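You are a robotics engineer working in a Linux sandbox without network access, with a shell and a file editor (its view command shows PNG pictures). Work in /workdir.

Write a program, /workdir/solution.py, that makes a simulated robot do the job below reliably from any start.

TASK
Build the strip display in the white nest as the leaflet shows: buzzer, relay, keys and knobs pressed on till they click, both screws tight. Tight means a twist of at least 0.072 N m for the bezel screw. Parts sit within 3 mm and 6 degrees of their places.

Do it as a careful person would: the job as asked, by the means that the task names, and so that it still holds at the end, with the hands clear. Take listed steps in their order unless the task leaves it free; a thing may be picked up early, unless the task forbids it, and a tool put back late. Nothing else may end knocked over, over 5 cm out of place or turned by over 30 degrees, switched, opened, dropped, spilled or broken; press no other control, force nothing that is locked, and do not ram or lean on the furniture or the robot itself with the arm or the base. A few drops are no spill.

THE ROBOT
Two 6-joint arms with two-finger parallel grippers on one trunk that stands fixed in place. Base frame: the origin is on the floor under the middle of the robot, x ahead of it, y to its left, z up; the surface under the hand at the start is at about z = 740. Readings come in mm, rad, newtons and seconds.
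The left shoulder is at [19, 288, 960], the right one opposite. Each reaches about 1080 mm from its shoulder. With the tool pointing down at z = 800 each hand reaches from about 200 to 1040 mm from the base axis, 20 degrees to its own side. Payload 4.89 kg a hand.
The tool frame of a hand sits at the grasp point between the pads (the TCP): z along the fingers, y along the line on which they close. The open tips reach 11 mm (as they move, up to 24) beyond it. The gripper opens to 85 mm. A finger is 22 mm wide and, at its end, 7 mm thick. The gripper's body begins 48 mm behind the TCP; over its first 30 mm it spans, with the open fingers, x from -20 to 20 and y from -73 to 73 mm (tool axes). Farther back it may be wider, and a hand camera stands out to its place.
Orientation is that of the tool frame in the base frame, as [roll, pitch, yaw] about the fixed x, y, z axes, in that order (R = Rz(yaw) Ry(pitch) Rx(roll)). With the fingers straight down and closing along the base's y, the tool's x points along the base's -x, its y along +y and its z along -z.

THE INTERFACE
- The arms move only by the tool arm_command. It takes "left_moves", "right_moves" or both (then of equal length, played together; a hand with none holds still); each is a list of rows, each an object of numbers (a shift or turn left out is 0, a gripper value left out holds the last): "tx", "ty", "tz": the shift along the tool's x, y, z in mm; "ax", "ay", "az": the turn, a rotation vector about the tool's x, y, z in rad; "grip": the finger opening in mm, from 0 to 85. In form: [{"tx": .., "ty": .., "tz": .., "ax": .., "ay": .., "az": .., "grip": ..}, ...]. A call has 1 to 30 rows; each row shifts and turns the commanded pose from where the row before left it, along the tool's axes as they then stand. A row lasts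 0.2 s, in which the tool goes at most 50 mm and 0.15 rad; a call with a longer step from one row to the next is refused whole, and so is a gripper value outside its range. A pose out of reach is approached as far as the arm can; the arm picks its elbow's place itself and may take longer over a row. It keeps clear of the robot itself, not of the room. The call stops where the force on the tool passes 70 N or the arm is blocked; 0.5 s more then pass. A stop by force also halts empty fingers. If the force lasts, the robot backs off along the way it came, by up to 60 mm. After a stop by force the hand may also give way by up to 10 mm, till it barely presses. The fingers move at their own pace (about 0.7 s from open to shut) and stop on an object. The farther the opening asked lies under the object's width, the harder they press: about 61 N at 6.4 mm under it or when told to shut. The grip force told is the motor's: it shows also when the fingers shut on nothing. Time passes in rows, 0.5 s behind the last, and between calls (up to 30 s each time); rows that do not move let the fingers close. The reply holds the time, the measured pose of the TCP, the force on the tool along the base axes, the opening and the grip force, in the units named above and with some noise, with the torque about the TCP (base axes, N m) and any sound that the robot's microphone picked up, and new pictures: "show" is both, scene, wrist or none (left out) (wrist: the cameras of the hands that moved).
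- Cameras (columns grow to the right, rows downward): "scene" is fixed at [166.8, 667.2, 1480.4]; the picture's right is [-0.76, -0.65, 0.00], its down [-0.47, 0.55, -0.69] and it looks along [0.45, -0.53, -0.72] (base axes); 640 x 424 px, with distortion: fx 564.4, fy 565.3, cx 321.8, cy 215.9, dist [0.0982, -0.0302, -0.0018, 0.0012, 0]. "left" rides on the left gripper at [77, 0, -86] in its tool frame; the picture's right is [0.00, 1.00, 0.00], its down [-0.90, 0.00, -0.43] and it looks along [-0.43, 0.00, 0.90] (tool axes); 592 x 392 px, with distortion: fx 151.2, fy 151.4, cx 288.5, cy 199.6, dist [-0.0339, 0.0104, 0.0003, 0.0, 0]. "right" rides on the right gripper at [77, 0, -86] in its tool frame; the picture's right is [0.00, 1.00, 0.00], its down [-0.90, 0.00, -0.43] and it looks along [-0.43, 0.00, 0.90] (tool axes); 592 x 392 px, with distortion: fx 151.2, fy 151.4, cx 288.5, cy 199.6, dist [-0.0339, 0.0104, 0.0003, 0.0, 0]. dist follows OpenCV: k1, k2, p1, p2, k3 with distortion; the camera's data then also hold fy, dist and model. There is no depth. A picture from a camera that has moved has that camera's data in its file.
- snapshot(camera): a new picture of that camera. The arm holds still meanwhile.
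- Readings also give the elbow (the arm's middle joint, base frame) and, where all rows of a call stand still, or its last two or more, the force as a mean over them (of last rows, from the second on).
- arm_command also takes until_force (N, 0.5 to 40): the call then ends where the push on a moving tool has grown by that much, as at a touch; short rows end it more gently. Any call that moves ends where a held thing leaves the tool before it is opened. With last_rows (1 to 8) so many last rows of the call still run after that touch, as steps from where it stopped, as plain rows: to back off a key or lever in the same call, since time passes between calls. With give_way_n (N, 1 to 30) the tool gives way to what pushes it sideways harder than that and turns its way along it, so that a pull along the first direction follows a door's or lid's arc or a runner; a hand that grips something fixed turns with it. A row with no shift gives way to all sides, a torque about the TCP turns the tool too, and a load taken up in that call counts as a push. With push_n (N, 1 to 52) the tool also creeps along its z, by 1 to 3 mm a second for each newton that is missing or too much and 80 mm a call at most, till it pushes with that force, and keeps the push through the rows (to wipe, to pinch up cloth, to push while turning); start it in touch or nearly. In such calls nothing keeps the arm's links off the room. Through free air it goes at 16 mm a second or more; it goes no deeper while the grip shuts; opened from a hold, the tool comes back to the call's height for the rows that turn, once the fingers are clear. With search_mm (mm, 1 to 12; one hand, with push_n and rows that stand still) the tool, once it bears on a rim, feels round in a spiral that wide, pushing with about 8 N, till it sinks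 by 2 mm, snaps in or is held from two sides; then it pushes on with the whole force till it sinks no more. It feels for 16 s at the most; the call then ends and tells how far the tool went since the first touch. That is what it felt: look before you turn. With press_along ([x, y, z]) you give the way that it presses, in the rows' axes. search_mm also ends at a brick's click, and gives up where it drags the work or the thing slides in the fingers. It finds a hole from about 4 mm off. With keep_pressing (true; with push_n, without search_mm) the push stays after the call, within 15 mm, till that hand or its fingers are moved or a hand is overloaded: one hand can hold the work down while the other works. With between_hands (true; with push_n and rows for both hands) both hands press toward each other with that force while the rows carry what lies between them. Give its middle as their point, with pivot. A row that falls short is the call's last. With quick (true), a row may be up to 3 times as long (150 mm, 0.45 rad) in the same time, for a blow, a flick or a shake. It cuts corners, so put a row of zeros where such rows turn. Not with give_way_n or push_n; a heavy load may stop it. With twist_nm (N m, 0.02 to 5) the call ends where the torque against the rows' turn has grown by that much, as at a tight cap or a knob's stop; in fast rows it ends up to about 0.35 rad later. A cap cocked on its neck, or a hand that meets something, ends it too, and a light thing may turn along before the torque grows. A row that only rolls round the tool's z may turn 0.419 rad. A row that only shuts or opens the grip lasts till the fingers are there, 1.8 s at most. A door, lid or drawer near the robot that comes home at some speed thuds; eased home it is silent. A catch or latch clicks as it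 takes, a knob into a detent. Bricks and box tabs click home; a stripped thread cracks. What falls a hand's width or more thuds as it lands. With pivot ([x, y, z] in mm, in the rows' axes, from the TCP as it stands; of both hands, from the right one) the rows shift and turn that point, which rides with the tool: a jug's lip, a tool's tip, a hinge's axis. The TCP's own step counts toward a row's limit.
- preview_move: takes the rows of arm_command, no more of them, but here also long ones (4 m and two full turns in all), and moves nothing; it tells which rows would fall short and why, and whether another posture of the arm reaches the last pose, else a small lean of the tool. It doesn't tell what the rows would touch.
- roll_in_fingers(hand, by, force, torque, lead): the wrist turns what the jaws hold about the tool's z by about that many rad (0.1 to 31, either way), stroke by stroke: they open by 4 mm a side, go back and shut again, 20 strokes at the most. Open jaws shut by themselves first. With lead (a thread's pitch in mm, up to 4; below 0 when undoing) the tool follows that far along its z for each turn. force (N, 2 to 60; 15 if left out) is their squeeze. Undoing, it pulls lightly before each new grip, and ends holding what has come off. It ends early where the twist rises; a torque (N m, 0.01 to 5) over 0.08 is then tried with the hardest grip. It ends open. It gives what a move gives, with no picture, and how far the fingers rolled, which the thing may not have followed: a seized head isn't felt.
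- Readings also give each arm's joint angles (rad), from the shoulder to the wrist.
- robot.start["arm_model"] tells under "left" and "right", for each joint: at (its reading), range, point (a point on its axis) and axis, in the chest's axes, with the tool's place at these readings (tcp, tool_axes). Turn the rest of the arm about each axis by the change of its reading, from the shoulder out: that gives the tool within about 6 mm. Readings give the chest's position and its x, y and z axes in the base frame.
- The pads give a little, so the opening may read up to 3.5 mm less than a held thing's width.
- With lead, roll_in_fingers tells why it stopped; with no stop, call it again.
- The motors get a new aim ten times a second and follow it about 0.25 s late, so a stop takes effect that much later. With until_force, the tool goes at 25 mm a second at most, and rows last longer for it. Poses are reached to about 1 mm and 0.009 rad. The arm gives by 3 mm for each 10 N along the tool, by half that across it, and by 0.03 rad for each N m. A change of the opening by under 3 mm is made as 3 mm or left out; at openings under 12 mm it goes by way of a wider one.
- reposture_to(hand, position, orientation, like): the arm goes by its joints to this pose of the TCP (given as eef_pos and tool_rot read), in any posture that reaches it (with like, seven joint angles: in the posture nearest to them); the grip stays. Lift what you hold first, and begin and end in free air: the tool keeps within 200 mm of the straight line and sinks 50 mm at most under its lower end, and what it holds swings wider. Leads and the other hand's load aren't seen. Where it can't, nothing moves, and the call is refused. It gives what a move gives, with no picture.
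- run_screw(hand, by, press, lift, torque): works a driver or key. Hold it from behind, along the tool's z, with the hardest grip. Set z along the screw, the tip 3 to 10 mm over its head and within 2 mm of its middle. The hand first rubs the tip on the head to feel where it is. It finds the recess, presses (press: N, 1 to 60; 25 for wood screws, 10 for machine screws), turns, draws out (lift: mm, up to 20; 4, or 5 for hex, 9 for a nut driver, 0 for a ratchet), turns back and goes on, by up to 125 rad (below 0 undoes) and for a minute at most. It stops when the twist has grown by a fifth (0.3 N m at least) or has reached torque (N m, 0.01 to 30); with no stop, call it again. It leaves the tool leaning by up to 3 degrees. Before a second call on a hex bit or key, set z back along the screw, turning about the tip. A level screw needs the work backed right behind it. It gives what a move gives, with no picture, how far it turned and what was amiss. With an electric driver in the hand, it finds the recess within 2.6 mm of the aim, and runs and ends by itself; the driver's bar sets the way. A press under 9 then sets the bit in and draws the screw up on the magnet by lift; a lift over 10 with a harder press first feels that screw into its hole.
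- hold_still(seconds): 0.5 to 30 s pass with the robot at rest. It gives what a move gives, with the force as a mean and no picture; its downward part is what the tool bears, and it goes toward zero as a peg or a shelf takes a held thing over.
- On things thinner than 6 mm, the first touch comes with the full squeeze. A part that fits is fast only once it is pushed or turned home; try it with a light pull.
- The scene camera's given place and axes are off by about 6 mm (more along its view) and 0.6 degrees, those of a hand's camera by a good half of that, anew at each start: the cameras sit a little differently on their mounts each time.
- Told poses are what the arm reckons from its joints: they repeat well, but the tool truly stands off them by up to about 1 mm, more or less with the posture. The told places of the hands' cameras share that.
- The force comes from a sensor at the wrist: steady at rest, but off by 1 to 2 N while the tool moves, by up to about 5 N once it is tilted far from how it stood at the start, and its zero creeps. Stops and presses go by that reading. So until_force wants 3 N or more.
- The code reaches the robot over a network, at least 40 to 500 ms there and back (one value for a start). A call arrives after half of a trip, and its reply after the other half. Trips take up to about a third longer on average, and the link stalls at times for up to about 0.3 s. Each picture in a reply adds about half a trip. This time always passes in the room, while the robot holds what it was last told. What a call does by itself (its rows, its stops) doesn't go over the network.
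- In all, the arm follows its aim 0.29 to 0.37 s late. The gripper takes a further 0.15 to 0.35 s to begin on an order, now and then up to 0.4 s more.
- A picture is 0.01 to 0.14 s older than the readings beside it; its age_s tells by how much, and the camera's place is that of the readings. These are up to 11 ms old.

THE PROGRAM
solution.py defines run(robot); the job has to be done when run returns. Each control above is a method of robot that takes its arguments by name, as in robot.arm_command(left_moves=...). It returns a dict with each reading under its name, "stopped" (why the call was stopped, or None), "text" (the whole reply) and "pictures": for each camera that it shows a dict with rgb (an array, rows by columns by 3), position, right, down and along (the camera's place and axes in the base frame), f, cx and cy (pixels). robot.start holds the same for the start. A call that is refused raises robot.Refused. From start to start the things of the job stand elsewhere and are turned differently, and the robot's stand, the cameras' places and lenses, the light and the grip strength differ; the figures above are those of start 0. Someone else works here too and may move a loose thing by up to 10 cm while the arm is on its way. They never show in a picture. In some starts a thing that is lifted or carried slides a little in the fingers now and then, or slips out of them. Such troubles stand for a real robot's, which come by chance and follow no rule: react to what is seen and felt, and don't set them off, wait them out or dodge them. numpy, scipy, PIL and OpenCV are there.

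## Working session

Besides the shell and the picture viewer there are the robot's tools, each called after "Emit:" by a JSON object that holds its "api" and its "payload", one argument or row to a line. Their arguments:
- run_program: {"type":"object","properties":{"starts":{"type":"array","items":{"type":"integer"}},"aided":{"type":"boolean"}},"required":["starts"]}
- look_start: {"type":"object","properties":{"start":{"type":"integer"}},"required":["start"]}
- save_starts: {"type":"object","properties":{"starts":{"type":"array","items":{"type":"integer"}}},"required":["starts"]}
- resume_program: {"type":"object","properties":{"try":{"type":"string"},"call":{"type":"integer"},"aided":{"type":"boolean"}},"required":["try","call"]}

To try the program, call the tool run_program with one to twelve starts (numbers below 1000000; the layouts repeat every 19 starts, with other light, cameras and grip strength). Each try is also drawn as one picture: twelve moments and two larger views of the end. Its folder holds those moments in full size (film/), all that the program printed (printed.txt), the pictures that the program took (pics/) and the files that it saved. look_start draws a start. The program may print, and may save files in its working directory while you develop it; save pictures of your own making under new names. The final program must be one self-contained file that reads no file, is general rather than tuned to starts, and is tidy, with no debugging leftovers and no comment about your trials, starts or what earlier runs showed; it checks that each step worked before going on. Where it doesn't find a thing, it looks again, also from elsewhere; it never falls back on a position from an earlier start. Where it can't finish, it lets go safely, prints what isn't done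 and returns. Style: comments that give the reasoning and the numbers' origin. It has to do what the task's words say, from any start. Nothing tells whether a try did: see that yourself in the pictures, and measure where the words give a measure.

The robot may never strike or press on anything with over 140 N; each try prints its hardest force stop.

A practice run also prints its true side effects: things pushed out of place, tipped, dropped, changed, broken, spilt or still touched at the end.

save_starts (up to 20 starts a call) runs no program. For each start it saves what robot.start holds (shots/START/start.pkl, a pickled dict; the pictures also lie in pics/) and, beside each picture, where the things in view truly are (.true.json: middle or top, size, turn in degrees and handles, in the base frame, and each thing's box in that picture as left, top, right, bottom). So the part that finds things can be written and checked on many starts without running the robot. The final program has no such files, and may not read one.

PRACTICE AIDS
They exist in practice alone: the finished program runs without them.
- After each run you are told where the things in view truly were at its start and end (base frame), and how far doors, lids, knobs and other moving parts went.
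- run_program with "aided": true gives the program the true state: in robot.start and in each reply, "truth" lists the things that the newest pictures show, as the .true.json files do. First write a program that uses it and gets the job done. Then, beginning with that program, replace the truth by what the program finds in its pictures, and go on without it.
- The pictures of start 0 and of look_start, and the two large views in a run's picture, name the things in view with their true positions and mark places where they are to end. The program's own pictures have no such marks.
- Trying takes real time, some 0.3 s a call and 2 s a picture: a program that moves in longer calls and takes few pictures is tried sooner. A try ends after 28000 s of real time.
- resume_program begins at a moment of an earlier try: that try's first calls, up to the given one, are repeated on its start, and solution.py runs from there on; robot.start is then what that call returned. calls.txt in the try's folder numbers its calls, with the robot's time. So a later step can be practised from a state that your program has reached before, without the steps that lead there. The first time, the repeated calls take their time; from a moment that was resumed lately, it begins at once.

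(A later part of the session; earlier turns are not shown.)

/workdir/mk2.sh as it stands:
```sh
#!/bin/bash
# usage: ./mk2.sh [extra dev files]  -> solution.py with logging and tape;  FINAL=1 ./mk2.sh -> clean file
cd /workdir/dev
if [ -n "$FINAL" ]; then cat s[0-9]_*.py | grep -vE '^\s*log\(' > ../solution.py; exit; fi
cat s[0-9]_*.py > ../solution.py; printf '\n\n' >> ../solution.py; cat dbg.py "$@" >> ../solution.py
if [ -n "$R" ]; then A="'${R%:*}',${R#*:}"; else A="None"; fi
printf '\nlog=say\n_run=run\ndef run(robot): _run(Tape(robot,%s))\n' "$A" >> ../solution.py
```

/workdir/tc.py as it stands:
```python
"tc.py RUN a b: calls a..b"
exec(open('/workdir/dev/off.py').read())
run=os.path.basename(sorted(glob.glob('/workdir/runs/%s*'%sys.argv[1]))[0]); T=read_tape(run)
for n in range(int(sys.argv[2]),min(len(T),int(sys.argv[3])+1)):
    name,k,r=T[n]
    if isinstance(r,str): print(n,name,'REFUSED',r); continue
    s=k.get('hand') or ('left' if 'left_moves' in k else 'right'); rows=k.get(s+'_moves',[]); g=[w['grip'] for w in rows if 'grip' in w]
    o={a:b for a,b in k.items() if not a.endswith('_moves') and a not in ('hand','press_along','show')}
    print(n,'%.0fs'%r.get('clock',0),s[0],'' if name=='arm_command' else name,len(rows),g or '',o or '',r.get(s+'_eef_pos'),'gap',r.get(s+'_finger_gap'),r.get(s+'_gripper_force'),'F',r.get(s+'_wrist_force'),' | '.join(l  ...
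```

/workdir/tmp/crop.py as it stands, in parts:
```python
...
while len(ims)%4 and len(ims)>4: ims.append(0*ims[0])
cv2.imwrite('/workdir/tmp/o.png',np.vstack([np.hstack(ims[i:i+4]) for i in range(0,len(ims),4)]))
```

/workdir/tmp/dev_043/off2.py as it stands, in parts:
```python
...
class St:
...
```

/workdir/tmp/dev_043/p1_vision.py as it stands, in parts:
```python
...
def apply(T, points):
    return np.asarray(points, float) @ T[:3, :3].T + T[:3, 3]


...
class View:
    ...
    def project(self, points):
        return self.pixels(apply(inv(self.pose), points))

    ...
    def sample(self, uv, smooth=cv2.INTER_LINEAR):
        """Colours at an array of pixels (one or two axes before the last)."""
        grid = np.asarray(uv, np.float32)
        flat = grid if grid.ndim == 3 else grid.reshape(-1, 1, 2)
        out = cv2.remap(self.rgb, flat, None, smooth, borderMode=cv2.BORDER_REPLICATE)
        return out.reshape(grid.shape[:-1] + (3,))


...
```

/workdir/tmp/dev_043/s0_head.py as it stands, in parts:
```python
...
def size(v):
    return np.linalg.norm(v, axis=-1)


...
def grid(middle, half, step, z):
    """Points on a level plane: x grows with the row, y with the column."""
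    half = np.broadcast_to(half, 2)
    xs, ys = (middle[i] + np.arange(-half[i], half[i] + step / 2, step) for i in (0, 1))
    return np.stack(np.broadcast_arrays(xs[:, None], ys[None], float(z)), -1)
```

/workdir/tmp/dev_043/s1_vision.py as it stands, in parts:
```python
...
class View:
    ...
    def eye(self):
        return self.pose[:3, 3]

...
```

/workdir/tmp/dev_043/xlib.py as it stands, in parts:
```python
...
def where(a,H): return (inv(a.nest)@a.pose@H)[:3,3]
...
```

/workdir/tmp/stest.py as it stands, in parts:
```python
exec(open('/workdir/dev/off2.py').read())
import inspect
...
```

Emit:
{"api": "run_program", "payload": {
  "starts": [100,95,93,96],
  "aided": true
}}

```text
start 100: the program ran to its end; ended at 451 s after 139 calls; force stops 0; side effects: none; picture: runs/045_start100/film.png
truly, at the start (base frame, mm): rear housing middle [699.0, 401.0, 755.0], turned 102.0 degrees; circuit board middle [583.0, 426.0, 757.0], turned -83.0 degrees; orange spacer middle [523.0, 192.0, 745.0], turned 117.0 degrees; orange spacer middle [434.0, 211.0, 745.0], turned 101.0 degrees; orange spacer middle [431.0, -8.0, 745.0], turned -141.0 degrees; orange spacer middle [508.0, -264.0, 745.0], turned 119.0 degrees; screen module middle [741.0, 40.0, 744.0], turned 106.0 degrees; front bezel middle [503.0, 439.0, 752.0], turned -90.0 degrees; round buzzer middle [454.0, 164.0, 745.0], turned 118.0 degrees; yellow relay middle [518.0, 274.0, 745.0], turned 35.0 degrees; red key cap middle [739.0, 230.0, 745.0], turned -52.0 degrees; blue key cap middle [494.0, 85.0, 745.0], turned 158.0 degrees; white key cap middle [470.0, -2.0, 745.0], turned 17.0 degrees; bezel screw middle [551.0, 150.0, 743.0], turned -69.0 degrees; bezel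 screw middle [407.0, 127.0, 743.0], turned -146.0 degrees; silver knob middle [538.0, 26.0, 747.0], turned 164.0 degrees
truly, at the end (base frame, mm): rear housing middle [635.0, 106.0, 767.0], turned -90.0 degrees; circuit board middle [583.0, 426.0, 757.0], turned -83.0 degrees; orange spacer middle [523.0, 192.0, 745.0], turned 117.0 degrees; orange spacer middle [434.0, 211.0, 745.0], turned 101.0 degrees; orange spacer middle [431.0, -8.0, 745.0], turned -141.0 degrees; orange spacer middle [508.0, -264.0, 745.0], turned 119.0 degrees; screen module middle [741.0, 40.0, 744.0], turned 106.0 degrees; front bezel middle [635.0, 100.0, 773.0], turned -90.0 degrees; round buzzer middle [454.0, 164.0, 745.0], turned 118.0 degrees; yellow relay middle [518.0, 274.0, 745.0], turned 35.0 degrees; red key cap middle [739.0, 230.0, 745.0], turned -52.0 degrees; blue key cap middle [494.0, 85.0, 745.0], turned 158.0 degrees; white key cap middle [470.0, -2.0, 745.0], turned 17.0 degrees; bezel screw middle [635.0, -12.0, 779.0], turned 18.0 degrees; silver knob middle [538.0, 26.0, 747.0], turned 164.0 degrees; silver knob middle [445.0, -245.0, 747.0], turned -114.0 degrees
#122 A screw is tight: it has borne 0.10 N m.
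#132 A screw is tight: it has borne 0.13 N m.

start 95: the program ran to its end; ended at 390 s after 140 calls; force stops 0; side effects: none; picture: runs/045_start95/film.png
truly, at the start (base frame, mm): rear housing middle [691.0, 323.0, 755.0], turned -103.0 degrees; circuit board middle [594.0, 350.0, 757.0], turned 91.0 degrees; orange spacer middle [455.0, -40.0, 745.0], turned -80.0 degrees; orange spacer middle [429.0, -161.0, 745.0], turned 143.0 degrees; orange spacer middle [520.0, -121.0, 745.0], turned 100.0 degrees; orange spacer middle [447.0, 199.0, 745.0], turned 54.0 degrees; screen module middle [599.0, -216.0, 744.0], turned -151.0 degrees; front bezel middle [505.0, 305.0, 752.0], turned -90.0 degrees; round buzzer middle [718.0, 88.0, 745.0], turned -46.0 degrees; yellow relay middle [767.0, -132.0, 745.0], turned -20.0 degrees; red key cap middle [622.0, -288.0, 745.0], turned 157.0 degrees; blue key cap middle [422.0, 34.0, 745.0], turned 164.0 degrees; white key cap middle [549.0, -356.0, 745.0], turned -55.0 degrees; bezel screw middle [536.0, 59.0, 743.0], turned 120.0 degrees; bezel screw middle [403.0, -34.0, 743.0], turned -132.0 degrees; silver knob middle [472.0, 107.0, 747.0], turned -19.0 degrees
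truly, at the end (base frame, mm): rear housing middle [635.0, 6.0, 767.0], turned -90.0 degrees; circuit board middle [594.0, 350.0, 757.0], turned 91.0 degrees; orange spacer middle [455.0, -40.0, 745.0], turned -80.0 degrees; orange spacer middle [429.0, -161.0, 745.0], turned 143.0 degrees; orange spacer middle [520.0, -121.0, 745.0], turned 100.0 degrees; orange spacer middle [447.0, 199.0, 745.0], turned 54.0 degrees; screen module middle [599.0, -216.0, 744.0], turned -151.0 degrees; front bezel middle [635.0, 0.0, 773.0], turned -90.0 degrees; round buzzer middle [718.0, 88.0, 745.0], turned -46.0 degrees; yellow relay middle [767.0, -132.0, 745.0], turned -20.0 degrees; red key cap middle [622.0, -288.0, 745.0], turned 157.0 degrees; blue key cap middle [422.0, 34.0, 745.0], turned 164.0 degrees; white key cap middle [549.0, -356.0, 745.0], turned -55.0 degrees; bezel screw middle [635.0, 112.0, 779.0], turned 6.0 degrees; bezel screw middle [635.0, -112.0, 779.0], turned 162.0 degrees; silver knob middle [472.0, 107.0, 747.0], turned -19.0 degrees
#122 A screw is tight: it has borne 0.22 N m.
#133 A screw is tight: it has borne 0.13 N m.

start 93: the program ran to its end; ended at 379 s after 137 calls; force stops 0; side effects: none; picture: runs/045_start93/film.png
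truly, at the start (base frame, mm): rear housing middle [691.0, 327.0, 755.0], turned -79.0 degrees; circuit board middle [536.0, 314.0, 757.0], turned -93.0 degrees; orange spacer middle [449.0, 112.0, 745.0], turned -23.0 degrees; orange spacer middle [417.0, -169.0, 745.0], turned 57.0 degrees; orange spacer middle [643.0, 103.0, 745.0], turned -18.0 degrees; orange spacer middle [401.0, 59.0, 745.0], turned -97.0 degrees; screen module middle [494.0, -361.0, 744.0], turned -176.0 degrees; front bezel middle [425.0, 336.0, 752.0], turned -102.0 degrees; round buzzer middle [721.0, -39.0, 745.0], turned 73.0 degrees; yellow relay middle [505.0, 39.0, 745.0], turned 144.0 degrees; red key cap middle [688.0, 91.0, 745.0], turned 66.0 degrees; blue key cap middle [493.0, -14.0, 745.0], turned -47.0 degrees; white key cap middle [420.0, -72.0, 745.0], turned 171.0 degrees; bezel screw middle [404.0, -23.0, 743.0], turned -174.0 degrees; bezel screw middle [570.0, -212.0, 743.0], turned -62.0 degrees; silver knob middle [447.0, -127.0, 747.0], turned -84.0 degrees
truly, at the end (base frame, mm): rear housing middle [585.0, 7.0, 767.0], turned -90.0 degrees; circuit board middle [536.0, 314.0, 757.0], turned -93.0 degrees; orange spacer middle [449.0, 112.0, 745.0], turned -23.0 degrees; orange spacer middle [417.0, -169.0, 745.0], turned 57.0 degrees; orange spacer middle [643.0, 103.0, 745.0], turned -18.0 degrees; orange spacer middle [401.0, 59.0, 745.0], turned -97.0 degrees; screen module middle [494.0, -361.0, 744.0], turned -176.0 degrees; front bezel middle [585.0, 0.0, 773.0], turned -90.0 degrees; round buzzer middle [721.0, -39.0, 745.0], turned 73.0 degrees; yellow relay middle [505.0, 39.0, 745.0], turned 144.0 degrees; red key cap middle [688.0, 91.0, 745.0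], turned 66.0 degrees; blue key cap middle [493.0, -14.0, 745.0], turned -47.0 degrees; white key cap middle [420.0, -72.0, 745.0], turned 171.0 degrees; bezel screw middle [585.0, 113.0, 779.0], turned -31.0 degrees; bezel screw middle [585.0, -111.0, 779.0], turned 131.0 degrees; silver knob middle [447.0, -127.0, 747.0], turned -84.0 degrees
#118 A screw is tight: it has borne 0.10 N m.
#129 A screw is tight: it has borne 0.13 N m.

start 96: the program ran to its end; ended at 384 s after 141 calls; force stops 0; side effects: none; picture: runs/045_start96/film.png
truly, at the start (base frame, mm): rear housing middle [796.0, 333.0, 755.0], turned -161.0 degrees; circuit board middle [546.0, 419.0, 757.0], turned -83.0 degrees; orange spacer middle [627.0, 247.0, 745.0], turned -172.0 degrees; orange spacer middle [458.0, 225.0, 745.0], turned -101.0 degrees; orange spacer middle [338.0, 369.0, 745.0], turned 95.0 degrees; orange spacer middle [480.0, 111.0, 745.0], turned -110.0 degrees; screen module middle [504.0, -218.0, 744.0], turned 100.0 degrees; front bezel middle [392.0, 279.0, 752.0], turned -90.0 degrees; round buzzer middle [411.0, -6.0, 745.0], turned 0.0 degrees; yellow relay middle [615.0, 34.0, 745.0], turned 133.0 degrees; red key cap middle [332.0, 445.0, 745.0], turned 73.0 degrees; blue key cap middle [416.0, -305.0, 745.0], turned 16.0 degrees; white key cap middle [454.0, 312.0, 745.0], turned -114.0 degrees; bezel screw middle [361.0, 101.0, 743.0], turned 179.0 degrees; bezel screw middle [464.0, -122.0, 743.0], turned -26.0 degrees; silver knob middle [343.0, -32.0, 747.0], turned -14.0 degrees
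truly, at the end (base frame, mm): rear housing middle [535.0, 106.0, 767.0], turned -90.0 degrees; circuit board middle [546.0, 419.0, 757.0], turned -83.0 degrees; orange spacer middle [627.0, 247.0, 745.0], turned -172.0 degrees; orange spacer middle [458.0, 225.0, 745.0], turned -101.0 degrees; orange spacer middle [338.0, 369.0, 745.0], turned 95.0 degrees; orange spacer middle [480.0, 111.0, 745.0], turned -110.0 degrees; screen module middle [504.0, -218.0, 744.0], turned 100.0 degrees; front bezel middle [535.0, 100.0, 773.0], turned -90.0 degrees; round buzzer middle [411.0, -6.0, 745.0], turned 0.0 degrees; yellow relay middle [641.0, -56.0, 745.0], turned 133.0 degrees; red key cap middle [332.0, 445.0, 745.0], turned 73.0 degrees; blue key cap middle [416.0, -305.0, 745.0], turned 16.0 degrees; white key cap middle [454.0, 312.0, 745.0], turned -114.0 degrees; bezel screw middle [535.0, 212.0, 779.0], turned -38.0 degrees; bezel screw middle [535.0, -12.0, 779.0], turned 127.0 degrees; silver knob middle [343.0, -32.0, 747.0], turned -14.0 degrees
truly, parts that move: way bar (green end pushed in: it drives in; red: o slides from -5 (shut) to 5 (open) mm: 5 at the start, 5 to 5 on the way, 5 at the end; electric cross screwdriver shaft turns from 0 (shut) to 360 (open) degrees: 0 at the start, 0 to 0 on the way, 0 at the end
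#124 A screw is tight: it has borne 0.12 N m.
#134 A screw is tight: it has borne 0.11 N m.
```

```bash
cd /workdir && for s in 100 95 93 96; do echo "== $s"; grep -E "  screw |  on |  back |  twist " runs/045_start$s/log.txt | sed -E 's/ +/ /g; s/(\.[0-9]{3})[0-9]+/\1/g' | cut -c1-130; done
```

```text
== 100
#119 screw the twist has grown click 0.0 0.1 [ 0.2 -0.4 -5. ] [-0.29 0.17 -8.73] 378.9
#120 back 0.0 [-0.1 -0.1 -5. ] click
#121 twist 0.1 -0.05 [ 0. -0.1 -3.9] click
#129 screw the twist has grown click 0.0 0.13 [-0.1 0.4 -4.9] [-0.1 -0.14 -8.7 ] 422.5
#130 back 0.0 [ 0.1 0.3 -5.1] click
#131 twist 0.13 0.02 [-0.2 -0.3 -4. ] click
== 95
#117 screw the twist has grown click 0.0 0.09 [ 0.5 0.8 -5.7] [-1.17 0.22 -8.15] 325.4
#118 on 0.22 [ 0.5 0.5 -6.2]
#119 back 0.08 [ 0.5 0.9 -5.5] click
#120 back 0.0 [ 0.8 0.4 -5.5] click
#121 twist 0.22 -0.01 [ 0.2 0.8 -4.1] click
#129 screw the twist has grown click 0.002 0.13 [ 0.3 0.5 -4.7] [-0.39 0.6 -8.28] 365.4
#130 back 0.067 [ 0.2 0.2 -4.5] click
#131 back 0.027 [ 0.2 0.5 -5.1] click
#132 twist 0.127 -0.012 [-1.1 0.4 -5. ] click
== 93
#114 screw the twist has grown click 0.027 0.13 [ 0.2 -0.4 -5. ] [-0.33 0.32 -8.68] 312.5
#115 back 0.032 [ 0. -0.5 -5. ] click
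#116 back 0.012 [-0.1 -0.6 -5.7] click
#117 twist 0.102 -0.037 [-0.1 -0.1 -4.1] click
#125 screw the twist has grown click 0.017 0.15 [-0.2 -0.1 -5.1] [-0.91 -0.17 -8.49] 352.2
#126 back 0.042 [-0.3 -0.1 -4.8] click
#127 back 0.022 [-0.4 0. -4.7] click
#128 twist 0.132 0.002 [-0.4 0.2 -3.6] click
== 96
#121 screw the twist has grown click -0.02 0.1 [ 0.8 0. -5.1] [-0.24 -0.02 -8.07] 321.2
#122 back 0.02 [ 0. 0. -5.1] click
#123 twist 0.120 -0.02 [ 1.1 0. -3.8] click
#131 screw the twist has grown click -0.04 0.07 [ 0.5 1.1 -5.1] [ 0.46 -0.25 -8.07] 361.0
#132 back 0.03 [ 0.1 0.8 -4.9] click
#133 twist 0.110 -0.010 [ 0.5 -0.1 -3.4] click
```

```bash
cd /workdir && ./mk2.sh && rm -rf tmp/dev_046 && cp -r dev tmp/dev_046
```

```text
(no output)
```

Emit:
{"api": "run_program", "payload": {
  "starts": [104,105,106,107,108,109,110,111,112,113,114,115]
}}

```text
start 104: the program ran to its end; ended at 1024 s after 397 calls; force stops 0; side effects: none; picture: runs/046_start104/film.png
truly, at the start (base frame, mm): rear housing middle [706.0, 244.0, 755.0], turned -81.0 degrees; circuit board middle [586.0, 293.0, 757.0], turned -87.0 degrees; orange spacer middle [721.0, 10.0, 745.0], turned 118.0 degrees; orange spacer middle [429.0, 198.0, 745.0], turned 12.0 degrees; orange spacer middle [521.0, -65.0, 745.0], turned 80.0 degrees; orange spacer middle [437.0, -41.0, 745.0], turned 80.0 degrees; screen module middle [616.0, -489.0, 744.0], turned -139.0 degrees; front bezel middle [501.0, 152.0, 752.0], turned -84.0 degrees; round buzzer middle [518.0, -24.0, 745.0], turned 99.0 degrees; yellow relay middle [434.0, 6.0, 745.0], turned -76.0 degrees; red key cap middle [645.0, -346.0, 745.0], turned -141.0 degrees; blue key cap middle [483.0, -233.0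, 745.0], turned 108.0 degrees; white key cap middle [525.0, -266.0, 745.0], turned -133.0 degrees; bezel screw middle [492.0, -108.0, 743.0], turned -128.0 degrees; bezel screw middle [659.0, -300.0, 743.0], turned 29.0 degrees; silver knob middle [447.0, -154.0, 747.0], turned -103.0 degrees
truly, at the end (base frame, mm): rear housing middle [635.0, -93.0, 767.0], turned -90.0 degrees; circuit board middle [635.0, -100.0, 778.0], turned -90.0 degrees; screen module middle [636.0, -80.0, 778.0], turned -90.0 degrees; front bezel middle [635.0, -99.0, 773.0], turned -90.0 degrees; red key cap middle [647.0, -150.0, 777.0], turned 74.0 degrees; blue key cap middle [623.0, -150.0, 777.0], turned -136.0 degrees; white key cap middle [635.0, -167.0, 777.0], turned 96.0 degrees; bezel screw middle [635.0, -211.0, 779.0], turned 144.0 degrees; silver knob middle [635.0, -192.0, 793.0], turned -148.0 degrees; silver knob middle [636.0, -8.0, 793.0], turned -139.0 degrees
#47 Again, since the board isn't where it was.
#349 A screw is tight: it has borne 0.11 N m.
#359 A screw is tight: it has borne 0.12 N m.
#396 The strip display is built.

start 105: the program ran to its end; ended at 1057 s after 401 calls; force stops 0; side effects: none; picture: runs/046_start105/film.png
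truly, at the start (base frame, mm): rear housing middle [640.0, 418.0, 755.0], turned -101.0 degrees; circuit board middle [550.0, 320.0, 757.0], turned -89.0 degrees; orange spacer middle [686.0, -21.0, 745.0], turned 131.0 degrees; orange spacer middle [697.0, -58.0, 745.0], turned 151.0 degrees; orange spacer middle [371.0, 204.0, 745.0], turned -159.0 degrees; orange spacer middle [661.0, 27.0, 745.0], turned 175.0 degrees; screen module middle [503.0, -430.0, 744.0], turned -28.0 degrees; front bezel middle [447.0, 194.0, 752.0], turned -93.0 degrees; round buzzer middle [400.0, -38.0, 745.0], turned -66.0 degrees; yellow relay middle [479.0, 13.0, 745.0], turned -164.0 degrees; red key cap middle [492.0, -172.0, 745.0], turned 1.0 degrees; blue key cap middle [594.0, -392.0, 745.0], turned 136.0 degrees; white key cap middle [351.0, 135.0, 745.0], turned 66.0 degrees; bezel screw middle [547.0, -223.0, 743.0], turned 80.0 degrees; bezel screw middle [515.0, -105.0, 743.0], turned -123.0 degrees; silver knob middle [451.0, -58.0, 747.0], turned -96.0 degrees
truly, at the end (base frame, mm): rear housing middle [585.0, 6.0, 767.0], turned -90.0 degrees; circuit board middle [585.0, 0.0, 778.0], turned -90.0 degrees; orange spacer middle [569.0, -31.0, 768.0], turned 151.0 degrees; orange spacer middle [570.0, 71.0, 768.0], turned -110.0 degrees; screen module middle [586.0, 19.0, 778.0], turned -90.0 degrees; front bezel middle [585.0, 1.0, 773.0], turned -90.0 degrees; red key cap middle [596.0, -50.0, 777.0], turned -165.0 degrees; blue key cap middle [572.0, -50.0, 777.0], turned -90.0 degrees; white key cap middle [584.0, -67.0, 777.0], turned 126.0 degrees; bezel screw middle [585.0, -112.0, 779.0], turned 172.0 degrees; bezel screw middle [585.0, 112.0, 779.0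], turned -54.0 degrees; silver knob middle [585.0, 92.0, 793.0], turned -100.0 degrees; silver knob middle [584.0, -92.0, 793.0], turned -55.0 degrees
#352 A screw is tight: it has borne 0.10 N m.
#364 A screw is tight: it has borne 0.17 N m.
#400 The strip display is built.

start 106: the program ran to its end; ended at 1244 s after 458 calls; force stops 0; side effects: none; picture: runs/046_start106/film.png
truly, at the start (base frame, mm): rear housing middle [717.0, 374.0, 755.0], turned 86.0 degrees; circuit board middle [612.0, 366.0, 757.0], turned -74.0 degrees; orange spacer middle [456.0, -248.0, 745.0], turned -4.0 degrees; orange spacer middle [476.0, 50.0, 745.0], turned 16.0 degrees; orange spacer middle [736.0, 209.0, 745.0], turned -172.0 degrees; orange spacer middle [502.0, -60.0, 745.0], turned -79.0 degrees; screen module middle [531.0, -359.0, 744.0], turned 63.0 degrees; front bezel middle [475.0, 387.0, 752.0], turned 93.0 degrees; round buzzer middle [754.0, 84.0, 745.0], turned -83.0 degrees; yellow relay middle [760.0, 19.0, 745.0], turned 45.0 degrees; red key cap middle [526.0, -14.0, 745.0], turned -173.0 degrees; blue key cap middle [499.0, 194.0, 745.0], turned -149.0 degrees; white key cap middle [535.0, 132.0, 745.0], turned -49.0 degrees; bezel screw middle [522.0, 23.0, 743.0], turned -104.0 degrees; bezel screw middle [476.0, -136.0, 743.0], turned 178.0 degrees; silver knob middle [467.0, 109.0, 747.0], turned -8.0 degrees
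truly, at the end (base frame, mm): rear housing middle [635.0, 56.0, 767.0], turned -90.0 degrees; circuit board middle [635.0, 49.0, 778.0], turned -90.0 degrees; screen module middle [636.0, 68.0, 778.0], turned 90.0 degrees; front bezel middle [635.0, 50.0, 773.0], turned -90.0 degrees; red key cap middle [647.0, -1.0, 777.0], turned 80.0 degrees; blue key cap middle [623.0, -1.0, 777.0], turned 82.0 degrees; white key cap middle [635.0, -18.0, 777.0], turned 27.0 degrees; bezel screw middle [635.0, 162.0, 779.0], turned -50.0 degrees; bezel screw middle [635.0, -62.0, 779.0], turned 118.0 degrees; silver knob middle [635.0, -43.0, 793.0], turned -7.0 degrees; silver knob middle [635.0, 141.0, 793.0], turned 75.0 degrees
#411 A screw is tight: it has borne 0.18 N m.
#421 A screw is tight: it has borne 0.10 N m.
#457 The strip display is built.

start 107: the program ran to its end; ended at 1102 s after 409 calls; force stops 0; side effects: none; picture: runs/046_start107/film.png
truly, at the start (base frame, mm): rear housing middle [652.0, 278.0, 755.0], turned -78.0 degrees; circuit board middle [550.0, 227.0, 757.0], turned -82.0 degrees; orange spacer middle [660.0, 77.0, 745.0], turned -3.0 degrees; orange spacer middle [471.0, -387.0, 745.0], turned -109.0 degrees; orange spacer middle [504.0, -178.0, 745.0], turned -163.0 degrees; orange spacer middle [505.0, -258.0, 745.0], turned 100.0 degrees; screen module middle [559.0, -270.0, 744.0], turned -81.0 degrees; front bezel middle [441.0, 318.0, 752.0], turned 91.0 degrees; round buzzer middle [686.0, 6.0, 745.0], turned -42.0 degrees; yellow relay middle [401.0, -156.0, 745.0], turned 52.0 degrees; red key cap middle [416.0, -212.0, 745.0], turned 27.0 degrees; blue key cap middle [477.0, -62.0, 745.0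], turned 34.0 degrees; white key cap middle [653.0, -148.0, 745.0], turned 63.0 degrees; bezel screw middle [455.0, 116.0, 743.0], turned -98.0 degrees; bezel screw middle [628.0, -314.0, 743.0], turned -16.0 degrees; silver knob middle [497.0, 14.0, 747.0], turned -73.0 degrees
truly, at the end (base frame, mm): rear housing middle [585.0, -44.0, 767.0], turned -90.0 degrees; screen module middle [585.0, -31.0, 778.0], turned -90.0 degrees; front bezel middle [585.0, -50.0, 773.0], turned -90.0 degrees; red key cap middle [597.0, -100.0, 777.0], turned -180.0 degrees; blue key cap middle [573.0, -100.0, 777.0], turned 169.0 degrees; white key cap middle [585.0, -117.0, 777.0], turned -98.0 degrees; bezel screw middle [585.0, -162.0, 779.0], turned 132.0 degrees; silver knob middle [585.0, 42.0, 793.0], turned -88.0 degrees; silver knob middle [585.0, -142.0, 793.0], turned -98.0 degrees
#93 Again, since the relay isn't where it was.
#362 A screw is tight: it has borne 0.16 N m.
#372 A screw is tight: it has borne 0.11 N m.
#408 The strip display is built.

start 108: the program ran to its end; ended at 1308 s after 465 calls; force stops 0; side effects: none; picture: runs/046_start108/film.png
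truly, at the start (base frame, mm): rear housing middle [542.0, 277.0, 755.0], turned -67.0 degrees; circuit board middle [429.0, 357.0, 757.0], turned -88.0 degrees; orange spacer middle [586.0, 21.0, 745.0], turned 29.0 degrees; orange spacer middle [537.0, -106.0, 745.0], turned 68.0 degrees; orange spacer middle [244.0, 382.0, 745.0], turned 121.0 degrees; orange spacer middle [327.0, -58.0, 745.0], turned -69.0 degrees; screen module middle [311.0, -358.0, 744.0], turned -15.0 degrees; front bezel middle [304.0, 313.0, 752.0], turned -93.0 degrees; round buzzer middle [244.0, 228.0, 745.0], turned 18.0 degrees; yellow relay middle [247.0, 48.0, 745.0], turned 104.0 degrees; red key cap middle [375.0, -255.0, 745.0], turned -29.0 degrees; blue key cap middle [498.0, -15.0, 745.0], turned 140.0 degrees; white key cap middle [349.0, 120.0, 745.0], turned 148.0 degrees; bezel screw middle [280.0, -32.0, 743.0], turned -160.0 degrees; bezel screw middle [241.0, -276.0, 743.0], turned -67.0 degrees; silver knob middle [549.0, -38.0, 747.0], turned 138.0 degrees
truly, at the end (base frame, mm): screen module middle [435.0, 19.0, 778.0], turned 90.0 degrees; front bezel middle [435.0, 0.0, 773.0], turned -90.0 degrees; red key cap middle [447.0, -51.0, 777.0], turned 89.0 degrees; blue key cap middle [423.0, -51.0, 777.0], turned -164.0 degrees; white key cap middle [435.0, -68.0, 777.0], turned -103.0 degrees; bezel screw middle [435.0, 112.0, 779.0], turned -30.0 degrees; silver knob middle [435.0, -93.0, 793.0], turned 137.0 degrees; silver knob middle [435.0, 91.0, 793.0], turned 161.0 degrees
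#372 Again, since the arm fell short of its aim.
#415 A screw is tight: it has borne 0.10 N m.
#425 A screw is tight: it has borne 0.10 N m.
#464 The strip display is built.

start 109: the program ran to its end; ended at 1009 s after 390 calls; force stops 0; side effects: none; picture: runs/046_start109/film.png
truly, at the start (base frame, mm): rear housing middle [702.0, 255.0, 755.0], turned -101.0 degrees; circuit board middle [560.0, 259.0, 757.0], turned -92.0 degrees; orange spacer middle [442.0, -63.0, 745.0], turned -85.0 degrees; orange spacer middle [426.0, -217.0, 745.0], turned -62.0 degrees; orange spacer middle [718.0, 9.0, 745.0], turned -90.0 degrees; orange spacer middle [484.0, 92.0, 745.0], turned -131.0 degrees; screen module middle [582.0, -366.0, 744.0], turned -122.0 degrees; front bezel middle [440.0, 356.0, 752.0], turned 109.0 degrees; round buzzer middle [497.0, 17.0, 745.0], turned 77.0 degrees; yellow relay middle [434.0, 68.0, 745.0], turned -136.0 degrees; red key cap middle [527.0, -232.0, 745.0], turned -100.0 degrees; blue key cap middle [649.0, -109.0, 745.0], turned 39.0 degrees; white key cap middle [426.0, 117.0, 745.0], turned -64.0 degrees; bezel screw middle [506.0, -69.0, 743.0], turned -113.0 degrees; bezel screw middle [454.0, -422.0, 743.0], turned -145.0 degrees; silver knob middle [449.0, -112.0, 747.0], turned 157.0 degrees
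truly, at the end (base frame, mm): rear housing middle [585.0, -44.0, 767.0], turned -90.0 degrees; circuit board middle [585.0, -50.0, 778.0], turned -91.0 degrees; orange spacer middle [599.0, -81.0, 768.0], turned -63.0 degrees; screen module middle [585.0, -31.0, 778.0], turned -91.0 degrees; front bezel middle [585.0, -50.0, 773.0], turned -90.0 degrees; red key cap middle [596.0, -100.0, 777.0], turned 134.0 degrees; blue key cap middle [572.0, -100.0, 777.0], turned -122.0 degrees; bezel screw middle [585.0, -162.0, 779.0], turned 29.0 degrees; silver knob middle [586.0, 42.0, 793.0], turned 155.0 degrees; silver knob middle [584.0, -142.0, 793.0], turned -86.0 degrees
#297 Again, since the fingers didn't shut on the screw.
#340 A screw is tight: it has borne 0.16 N m.
#352 A screw is tight: it has borne 0.19 N m.
#389 The strip display is built.

start 110: the program ran to its end; ended at 1014 s after 403 calls; force stops 0; side effects: none; picture: runs/046_start110/film.png
truly, at the start (base frame, mm): rear housing middle [598.0, 306.0, 755.0], turned -103.0 degrees; circuit board middle [505.0, 300.0, 757.0], turned -90.0 degrees; orange spacer middle [450.0, 43.0, 745.0], turned -86.0 degrees; orange spacer middle [453.0, -32.0, 745.0], turned 17.0 degrees; orange spacer middle [418.0, -134.0, 745.0], turned -123.0 degrees; orange spacer middle [428.0, -68.0, 745.0], turned 84.0 degrees; screen module middle [513.0, -274.0, 744.0], turned -87.0 degrees; front bezel middle [432.0, 235.0, 752.0], turned -89.0 degrees; round buzzer middle [629.0, -26.0, 745.0], turned -10.0 degrees; yellow relay middle [410.0, 10.0, 745.0], turned -24.0 degrees; red key cap middle [636.0, -130.0, 745.0], turned -88.0 degrees; blue key cap middle [455.0, -183.0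, 745.0], turned 61.0 degrees; white key cap middle [375.0, -127.0, 745.0], turned 102.0 degrees; bezel screw middle [487.0, -403.0, 743.0], turned 160.0 degrees; bezel screw middle [363.0, -29.0, 743.0], turned 57.0 degrees; silver knob middle [346.0, -321.0, 747.0], turned 80.0 degrees
truly, at the end (base frame, mm): rear housing middle [535.0, 6.0, 767.0], turned -90.0 degrees; circuit board middle [535.0, 0.0, 778.0], turned -90.0 degrees; orange spacer middle [550.0, 70.0, 768.0], turned 19.0 degrees; orange spacer middle [550.0, -32.0, 768.0], turned -138.0 degrees; orange spacer middle [520.0, -32.0, 768.0], turned 69.0 degrees; screen module middle [536.0, 19.0, 778.0], turned -90.0 degrees; front bezel middle [535.0, 0.0, 773.0], turned -90.0 degrees; red key cap middle [547.0, -50.0, 777.0], turned -112.0 degrees; blue key cap middle [523.0, -50.0, 777.0], turned -127.0 degrees; white key cap middle [535.0, -67.0, 777.0], turned -119.0 degrees; bezel screw middle [535.0, 112.0, 779.0], turned -10.0 degrees; silver knob middle [535.0, -92.0, 793.0], turned 107.0 degrees; silver knob middle [536.0, 92.0, 793.0], turned -62.0 degrees
#354 A screw is tight: it has borne 0.11 N m.
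#366 A screw is tight: it has borne 0.18 N m.
#402 The strip display is built.

start 111: the program ran to its end; ended at 1016 s after 389 calls; force stops 0; side effects: none; picture: runs/046_start111/film.png
truly, at the start (base frame, mm): rear housing middle [677.0, 371.0, 755.0], turned -94.0 degrees; circuit board middle [557.0, 404.0, 757.0], turned -90.0 degrees; orange spacer middle [480.0, 25.0, 745.0], turned 177.0 degrees; orange spacer middle [444.0, -23.0, 745.0], turned 153.0 degrees; orange spacer middle [507.0, 348.0, 745.0], turned -143.0 degrees; orange spacer middle [698.0, 103.0, 745.0], turned -31.0 degrees; screen module middle [600.0, -241.0, 744.0], turned 78.0 degrees; front bezel middle [451.0, 366.0, 752.0], turned 88.0 degrees; round buzzer middle [479.0, -95.0, 745.0], turned -92.0 degrees; yellow relay middle [507.0, 108.0, 745.0], turned -116.0 degrees; red key cap middle [698.0, -41.0, 745.0], turned -54.0 degrees; blue key cap middle [523.0, 171.0, 745.0], turned -148.0 degrees; white key cap middle [583.0, 242.0, 745.0], turned -11.0 degrees; bezel screw middle [441.0, -310.0, 743.0], turned 162.0 degrees; bezel screw middle [562.0, -60.0, 743.0], turned 113.0 degrees; silver knob middle [711.0, 52.0, 747.0], turned 169.0 degrees
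truly, at the end (base frame, mm): rear housing middle [635.0, 56.0, 767.0], turned -90.0 degrees; screen module middle [635.0, 69.0, 778.0], turned 89.0 degrees; front bezel middle [635.0, 50.0, 773.0], turned -90.0 degrees; red key cap middle [646.0, -1.0, 777.0], turned 136.0 degrees; blue key cap middle [622.0, 0.0, 777.0], turned 45.0 degrees; white key cap middle [634.0, -17.0, 777.0], turned 85.0 degrees; bezel screw middle [635.0, -62.0, 779.0], turned 178.0 degrees; silver knob middle [635.0, 141.0, 793.0], turned 112.0 degrees; silver knob middle [634.0, -42.0, 793.0], turned 89.0 degrees
#341 A screw is tight: it has borne 0.17 N m.
#351 A screw is tight: it has borne 0.11 N m.
#388 The strip display is built.

start 112: the program ran to its end; ended at 1146 s after 397 calls; force stops 0; side effects: none; picture: runs/046_start112/film.png
truly, at the start (base frame, mm): rear housing middle [691.0, 326.0, 755.0], turned -79.0 degrees; circuit board middle [537.0, 314.0, 757.0], turned -93.0 degrees; orange spacer middle [449.0, 112.0, 745.0], turned -23.0 degrees; orange spacer middle [417.0, -169.0, 745.0], turned 57.0 degrees; orange spacer middle [643.0, 102.0, 745.0], turned -18.0 degrees; orange spacer middle [401.0, 59.0, 745.0], turned -97.0 degrees; screen module middle [494.0, -361.0, 744.0], turned -176.0 degrees; front bezel middle [425.0, 336.0, 752.0], turned -102.0 degrees; round buzzer middle [721.0, -39.0, 745.0], turned 73.0 degrees; yellow relay middle [505.0, 39.0, 745.0], turned 144.0 degrees; red key cap middle [688.0, 91.0, 745.0], turned 66.0 degrees; blue key cap middle [493.0, -14.0, 745.0], turned -47.0 degrees; white key cap middle [420.0, -72.0, 745.0], turned 171.0 degrees; bezel screw middle [404.0, -23.0, 743.0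], turned -174.0 degrees; bezel screw middle [570.0, -212.0, 743.0], turned -62.0 degrees; silver knob middle [447.0, -127.0, 747.0], turned -84.0 degrees
truly, at the end (base frame, mm): rear housing middle [585.0, 6.0, 767.0], turned -90.0 degrees; circuit board middle [585.0, 1.0, 778.0], turned -90.0 degrees; screen module middle [585.0, 20.0, 778.0], turned -90.0 degrees; front bezel middle [585.0, 0.0, 773.0], turned -90.0 degrees; red key cap middle [597.0, -49.0, 777.0], turned 105.0 degrees; blue key cap middle [573.0, -49.0, 777.0], turned 169.0 degrees; white key cap middle [585.0, -66.0, 777.0], turned 72.0 degrees; bezel screw middle [585.0, 112.0, 779.0], turned -13.0 degrees; bezel screw middle [585.0, -112.0, 779.0], turned 129.0 degrees; silver knob middle [585.0, -91.0, 793.0], turned -38.0 degrees; silver knob middle [585.0, 93.0, 793.0], turned 31.0 degrees
#67 Again, since the buzzer has left the fingers.
#346 A screw is tight: it has borne 0.10 N m.
#358 A screw is tight: it has borne 0.16 N m.
#396 The strip display is built.

start 113: the program ran to its end; ended at 1053 s after 413 calls; force stops 0; side effects: none; picture: runs/046_start113/film.png
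truly, at the start (base frame, mm): rear housing middle [665.0, 414.0, 755.0], turned -102.0 degrees; circuit board middle [571.0, 304.0, 757.0], turned -88.0 degrees; orange spacer middle [447.0, 278.0, 745.0], turned 139.0 degrees; orange spacer middle [681.0, 217.0, 745.0], turned -76.0 degrees; orange spacer middle [629.0, 190.0, 745.0], turned -149.0 degrees; orange spacer middle [746.0, 213.0, 745.0], turned 68.0 degrees; screen module middle [639.0, -282.0, 744.0], turned -140.0 degrees; front bezel middle [414.0, 101.0, 752.0], turned 89.0 degrees; round buzzer middle [750.0, 90.0, 745.0], turned 97.0 degrees; yellow relay middle [672.0, 96.0, 745.0], turned 109.0 degrees; red key cap middle [490.0, 208.0, 745.0], turned -119.0 degrees; blue key cap middle [520.0, -24.0, 745.0], turned -144.0 degrees; white key cap middle [592.0, -165.0, 745.0], turned -143.0 degrees; bezel screw middle [688.0, -80.0, 743.0], turned 113.0 degrees; bezel screw middle [483.0, -112.0, 743.0], turned -103.0 degrees; silver knob middle [484.0, -391.0, 747.0], turned -177.0 degrees
truly, at the end (base frame, mm): rear housing middle [585.0, 6.0, 767.0], turned -90.0 degrees; circuit board middle [585.0, 1.0, 778.0], turned -91.0 degrees; screen module middle [585.0, 19.0, 778.0], turned -91.0 degrees; front bezel middle [585.0, 0.0, 773.0], turned -90.0 degrees; red key cap middle [596.0, -49.0, 777.0], turned 90.0 degrees; blue key cap middle [572.0, -49.0, 777.0], turned 63.0 degrees; white key cap middle [584.0, -66.0, 777.0], turned 143.0 degrees; bezel screw middle [585.0, 112.0, 779.0], turned 16.0 degrees; bezel screw middle [585.0, -112.0, 779.0], turned 173.0 degrees; silver knob middle [584.0, -91.0, 793.0], turned -150.0 degrees; silver knob middle [585.0, 93.0, 793.0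], turned 160.0 degrees
#365 A screw is tight: it has borne 0.11 N m.
#375 A screw is tight: it has borne 0.12 N m.
#412 The strip display is built.

start 114: the program ran to its end; ended at 960 s after 390 calls; force stops 0; side effects: none; picture: runs/046_start114/film.png
truly, at the start (base frame, mm): rear housing middle [691.0, 323.0, 755.0], turned -103.0 degrees; circuit board middle [594.0, 350.0, 757.0], turned 91.0 degrees; orange spacer middle [455.0, -40.0, 745.0], turned -80.0 degrees; orange spacer middle [429.0, -161.0, 745.0], turned 143.0 degrees; orange spacer middle [520.0, -121.0, 745.0], turned 100.0 degrees; orange spacer middle [447.0, 199.0, 745.0], turned 54.0 degrees; screen module middle [599.0, -216.0, 744.0], turned -151.0 degrees; front bezel middle [505.0, 305.0, 752.0], turned -90.0 degrees; round buzzer middle [718.0, 88.0, 745.0], turned -46.0 degrees; yellow relay middle [767.0, -132.0, 745.0], turned -20.0 degrees; red key cap middle [622.0, -288.0, 745.0], turned 157.0 degrees; blue key cap middle [422.0, 34.0, 745.0], turned 164.0 degrees; white key cap middle [549.0, -356.0, 745.0], turned -55.0 degrees; bezel screw middle [536.0, 59.0, 743.0], turned 120.0 degrees; bezel screw middle [403.0, -34.0, 743.0], turned -132.0 degrees; silver knob middle [472.0, 107.0, 747.0], turned -19.0 degrees
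truly, at the end (base frame, mm): rear housing middle [635.0, 6.0, 767.0], turned -90.0 degrees; screen module middle [635.0, 20.0, 778.0], turned -91.0 degrees; front bezel middle [635.0, 1.0, 773.0], turned -90.0 degrees; white key cap middle [634.0, -67.0, 777.0], turned 121.0 degrees; silver knob middle [634.0, -92.0, 793.0], turned -79.0 degrees; silver knob middle [636.0, 92.0, 793.0], turned -132.0 degrees
#47 Again, since the board isn't where it was.
#343 A screw is tight: it has borne 0.11 N m.
#353 A screw is tight: it has borne 0.11 N m.
#389 The strip display is built.

start 115: the program ran to its end; ended at 1066 s after 393 calls; force stops 0; side effects: none; picture: runs/046_start115/film.png
truly, at the start (base frame, mm): rear housing middle [796.0, 333.0, 755.0], turned -161.0 degrees; circuit board middle [546.0, 419.0, 757.0], turned -83.0 degrees; orange spacer middle [627.0, 247.0, 745.0], turned -172.0 degrees; orange spacer middle [458.0, 225.0, 745.0], turned -101.0 degrees; orange spacer middle [338.0, 369.0, 745.0], turned 95.0 degrees; orange spacer middle [480.0, 111.0, 745.0], turned -110.0 degrees; screen module middle [504.0, -218.0, 744.0], turned 100.0 degrees; front bezel middle [392.0, 279.0, 752.0], turned -90.0 degrees; round buzzer middle [411.0, -6.0, 745.0], turned 0.0 degrees; yellow relay middle [615.0, 34.0, 745.0], turned 133.0 degrees; red key cap middle [332.0, 445.0, 745.0], turned 73.0 degrees; blue key cap middle [416.0, -305.0, 745.0], turned 16.0 degrees; white key cap middle [454.0, 312.0, 745.0], turned -114.0 degrees; bezel screw middle [361.0, 101.0, 743.0], turned 179.0 degrees; bezel screw middle [464.0, -122.0, 743.0], turned -26.0 degrees; silver knob middle [343.0, -32.0, 747.0], turned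 -14.0 degrees
truly, at the end (base frame, mm): rear housing middle [535.0, 106.0, 767.0], turned -90.0 degrees; circuit board middle [535.0, 100.0, 778.0], turned -90.0 degrees; screen module middle [535.0, 120.0, 778.0], turned 90.0 degrees; front bezel middle [535.0, 101.0, 773.0], turned -90.0 degrees; red key cap middle [547.0, 50.0, 777.0], turned -135.0 degrees; blue key cap middle [523.0, 50.0, 777.0], turned -86.0 degrees; white key cap middle [535.0, 33.0, 777.0], turned 88.0 degrees; bezel screw middle [535.0, -12.0, 779.0], turned -17.0 degrees; bezel screw middle [535.0, 212.0, 779.0], turned -54.0 degrees; silver knob middle [534.0, 8.0, 793.0], turned -30.0 degrees; silver knob middle [536.0, 192.0, 793.0], turned -85.0 degrees
#344 A screw is tight: it has borne 0.11 N m.
#354 A screw is tight: it has borne 0.10 N m.
#392 The strip display is built.
```

```bash
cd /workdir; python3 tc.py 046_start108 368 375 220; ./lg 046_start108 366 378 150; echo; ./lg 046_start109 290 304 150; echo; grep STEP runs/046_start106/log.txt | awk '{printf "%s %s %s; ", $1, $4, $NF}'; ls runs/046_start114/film
```

```text
368 1001s l  1 [20.0]  [435.1, 129.0, 814.5] gap 19.5 0.1 F [-0.8, -1.1, 0.2] 
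369 1003s l  6  {'until_force': 30} [435.3, 129.0, 844.5] gap 19.5 0.1 F [-1.8, -1.2, -1.3] 
370 1006s l  10 [85.0]  [376.5, 31.7, 825.4] gap 84.8 0.1 F [-0.1, -0.5, -0.2] 
371 1008s l  4   [376.3, -78.8, 826.3] gap 84.8 0.0 F [-0.1, -0.1, -0.1] 
372 1011s l  7   [244.1, -266.0, 884.2] gap 84.8 0.1 F [-0.3, -0.5, 0.0] left hand out of reach, approached as far as the arm can: row 6 (row 6: the arm would meet the other arm; short by 20.0 mm and 0.035 rad)
373 1017s l  23   [329.0, 701.0, 1096.7] gap 84.8 0.0 F [-1.1, -1.4, 0.3] 
374 1024s r  30   [228.6, -301.7, 870.5] gap 85.2 0.1 F [1.2, -0.4, 0.1] 
375 1025s r  4   [167.5, -319.1, 837.8] gap 85.2 0.0 F [2.2, -0.3, 0.8] 
#366 at [ 0.2 -0.23 0.07] [-0.9 -1.2 -0.1]
#371 work [0.07 0.01 0.61] -0.2 0.98 457
#371 inspect screw [ 0.17 -0.19 -0.27] [ 0.09 -0.5 0. ] 0.76 74
#371 check 0.97
#371 STEP the screw at 112, 0 mm from the strip's middle 1007.7
#372 trouble <class '<run_path>.Trouble'> 
#372 Again, since the arm fell short of its aim.
#375 find screw (([ 250.98, -277.31, 741.88]), ([-0.98, 0.09, 0.16])) 0.88
#375 plan screw None
#375 plan screw ('right', 2.2, (5.0))
#376 take screw [0. 0.] 0.8

#291 work [-0.7 -0.02 0.9 ] 1.5 0.99 468
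#291 inspect screw [-0.14 -0.12 -0.26] [-0.21 0.2 0.01] 0.87 84
#291 check 0.98
#291 STEP the screw at 112, 0 mm from the strip's middle 739.0
#292 find screw (([ 463.89, -425.5 , 741.88]), ([-0.93, 0.34, 0.16])) 0.68
#292 plan screw None
#292 plan screw ('right', 0.0, (2.2))
#293 take screw [0. 0.] 0.8
#296 gap 0.0 9.0 [-2. 0.8 9.5]
#297 trouble <class '<run_path>.Trouble'> 
#297 Again, since the fingers didn't shut on the screw.
#298 find screw (([ 446.43, -415.15, 741.88]), ([ 0.99, -0. , 0.16])) 0.87
#298 plan screw ('right', 0.0, (2.8))
#299 take screw [0. 0.] 0.72
#302 gap 8.8 9.0 [0.3 0.6 0.5]

#0 survey 0.0; #32 housing 106.2; #46 board 152.5; #60 buzzer 188.6; #75 relay 221.1; #91 red 262.8; #152 blue 421.3; #191 white 523.2; #267 spacer 724.2; #282 spacer 769.7; #295 spacer 801.9; #308 spacer 835.8; #321 screen 872.4; #335 bezel 905.2; #350 screw 946.3; #375 screw 1006.9; #392 the 1048.1; #427 knob 1169.1; #442 knob 1204.4; 00_0s.png
01_24s.png
02_74s.png
03_112s.png
04_144s.png
05_230s.png
06_291s.png
07_406s.png
08_503s.png
09_627s.png
10_882s.png
11_960s.png
```

```bash
cd /workdir && rm -f tmp/o.png; cat > tmp/ends.py <<'EOF'
"ends.py RUN -> the last two hand pictures of the work in each try, as plan views"
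exec(open('/workdir/dev/off2.py').read())
ims=[]
for d in sorted(glob.glob('/workdir/runs/%s_start*'%sys.argv[1]),key=lambda d:int(d.split('start')[1])):
    run=os.path.basename(d); St.cache.clear(); s=St(run,10**6); nest=s.built[0]; ks=sorted(s.views)[-2:]
    P=apply(nest.pose,grid((0,0),(150,45),0.35,48)).transpose(1,0,2)[::-1]
    dist=np.array([size(P[...,:2]-s.views[k].eye[:2]) for k in ks]); im=np.array([sample(s.views[k].rgb,s.views[k].project(P),cv2.INTER_CUBIC) for k in ks])
    im=np.where((dist[0]<dist[1])[...,None],im[0],im[1]); im=np.ascontiguousarray(np.clip(im,0,255).astype(np.uint8)[...,::-1]); cv2.putText(im,run[9:],(4,22),0,.8,(0,255,255),2); ims.append(im)
if len(ims)%2: ims.append(0*ims[0])
cv2.imwrite('/workdir/tmp/o.png',np.vstack([np.hstack(ims[i:i+2]) for i in range(0,len(ims),2)]))
EOF
python3 tmp/ends.py 046
```

```text
(no output)
```

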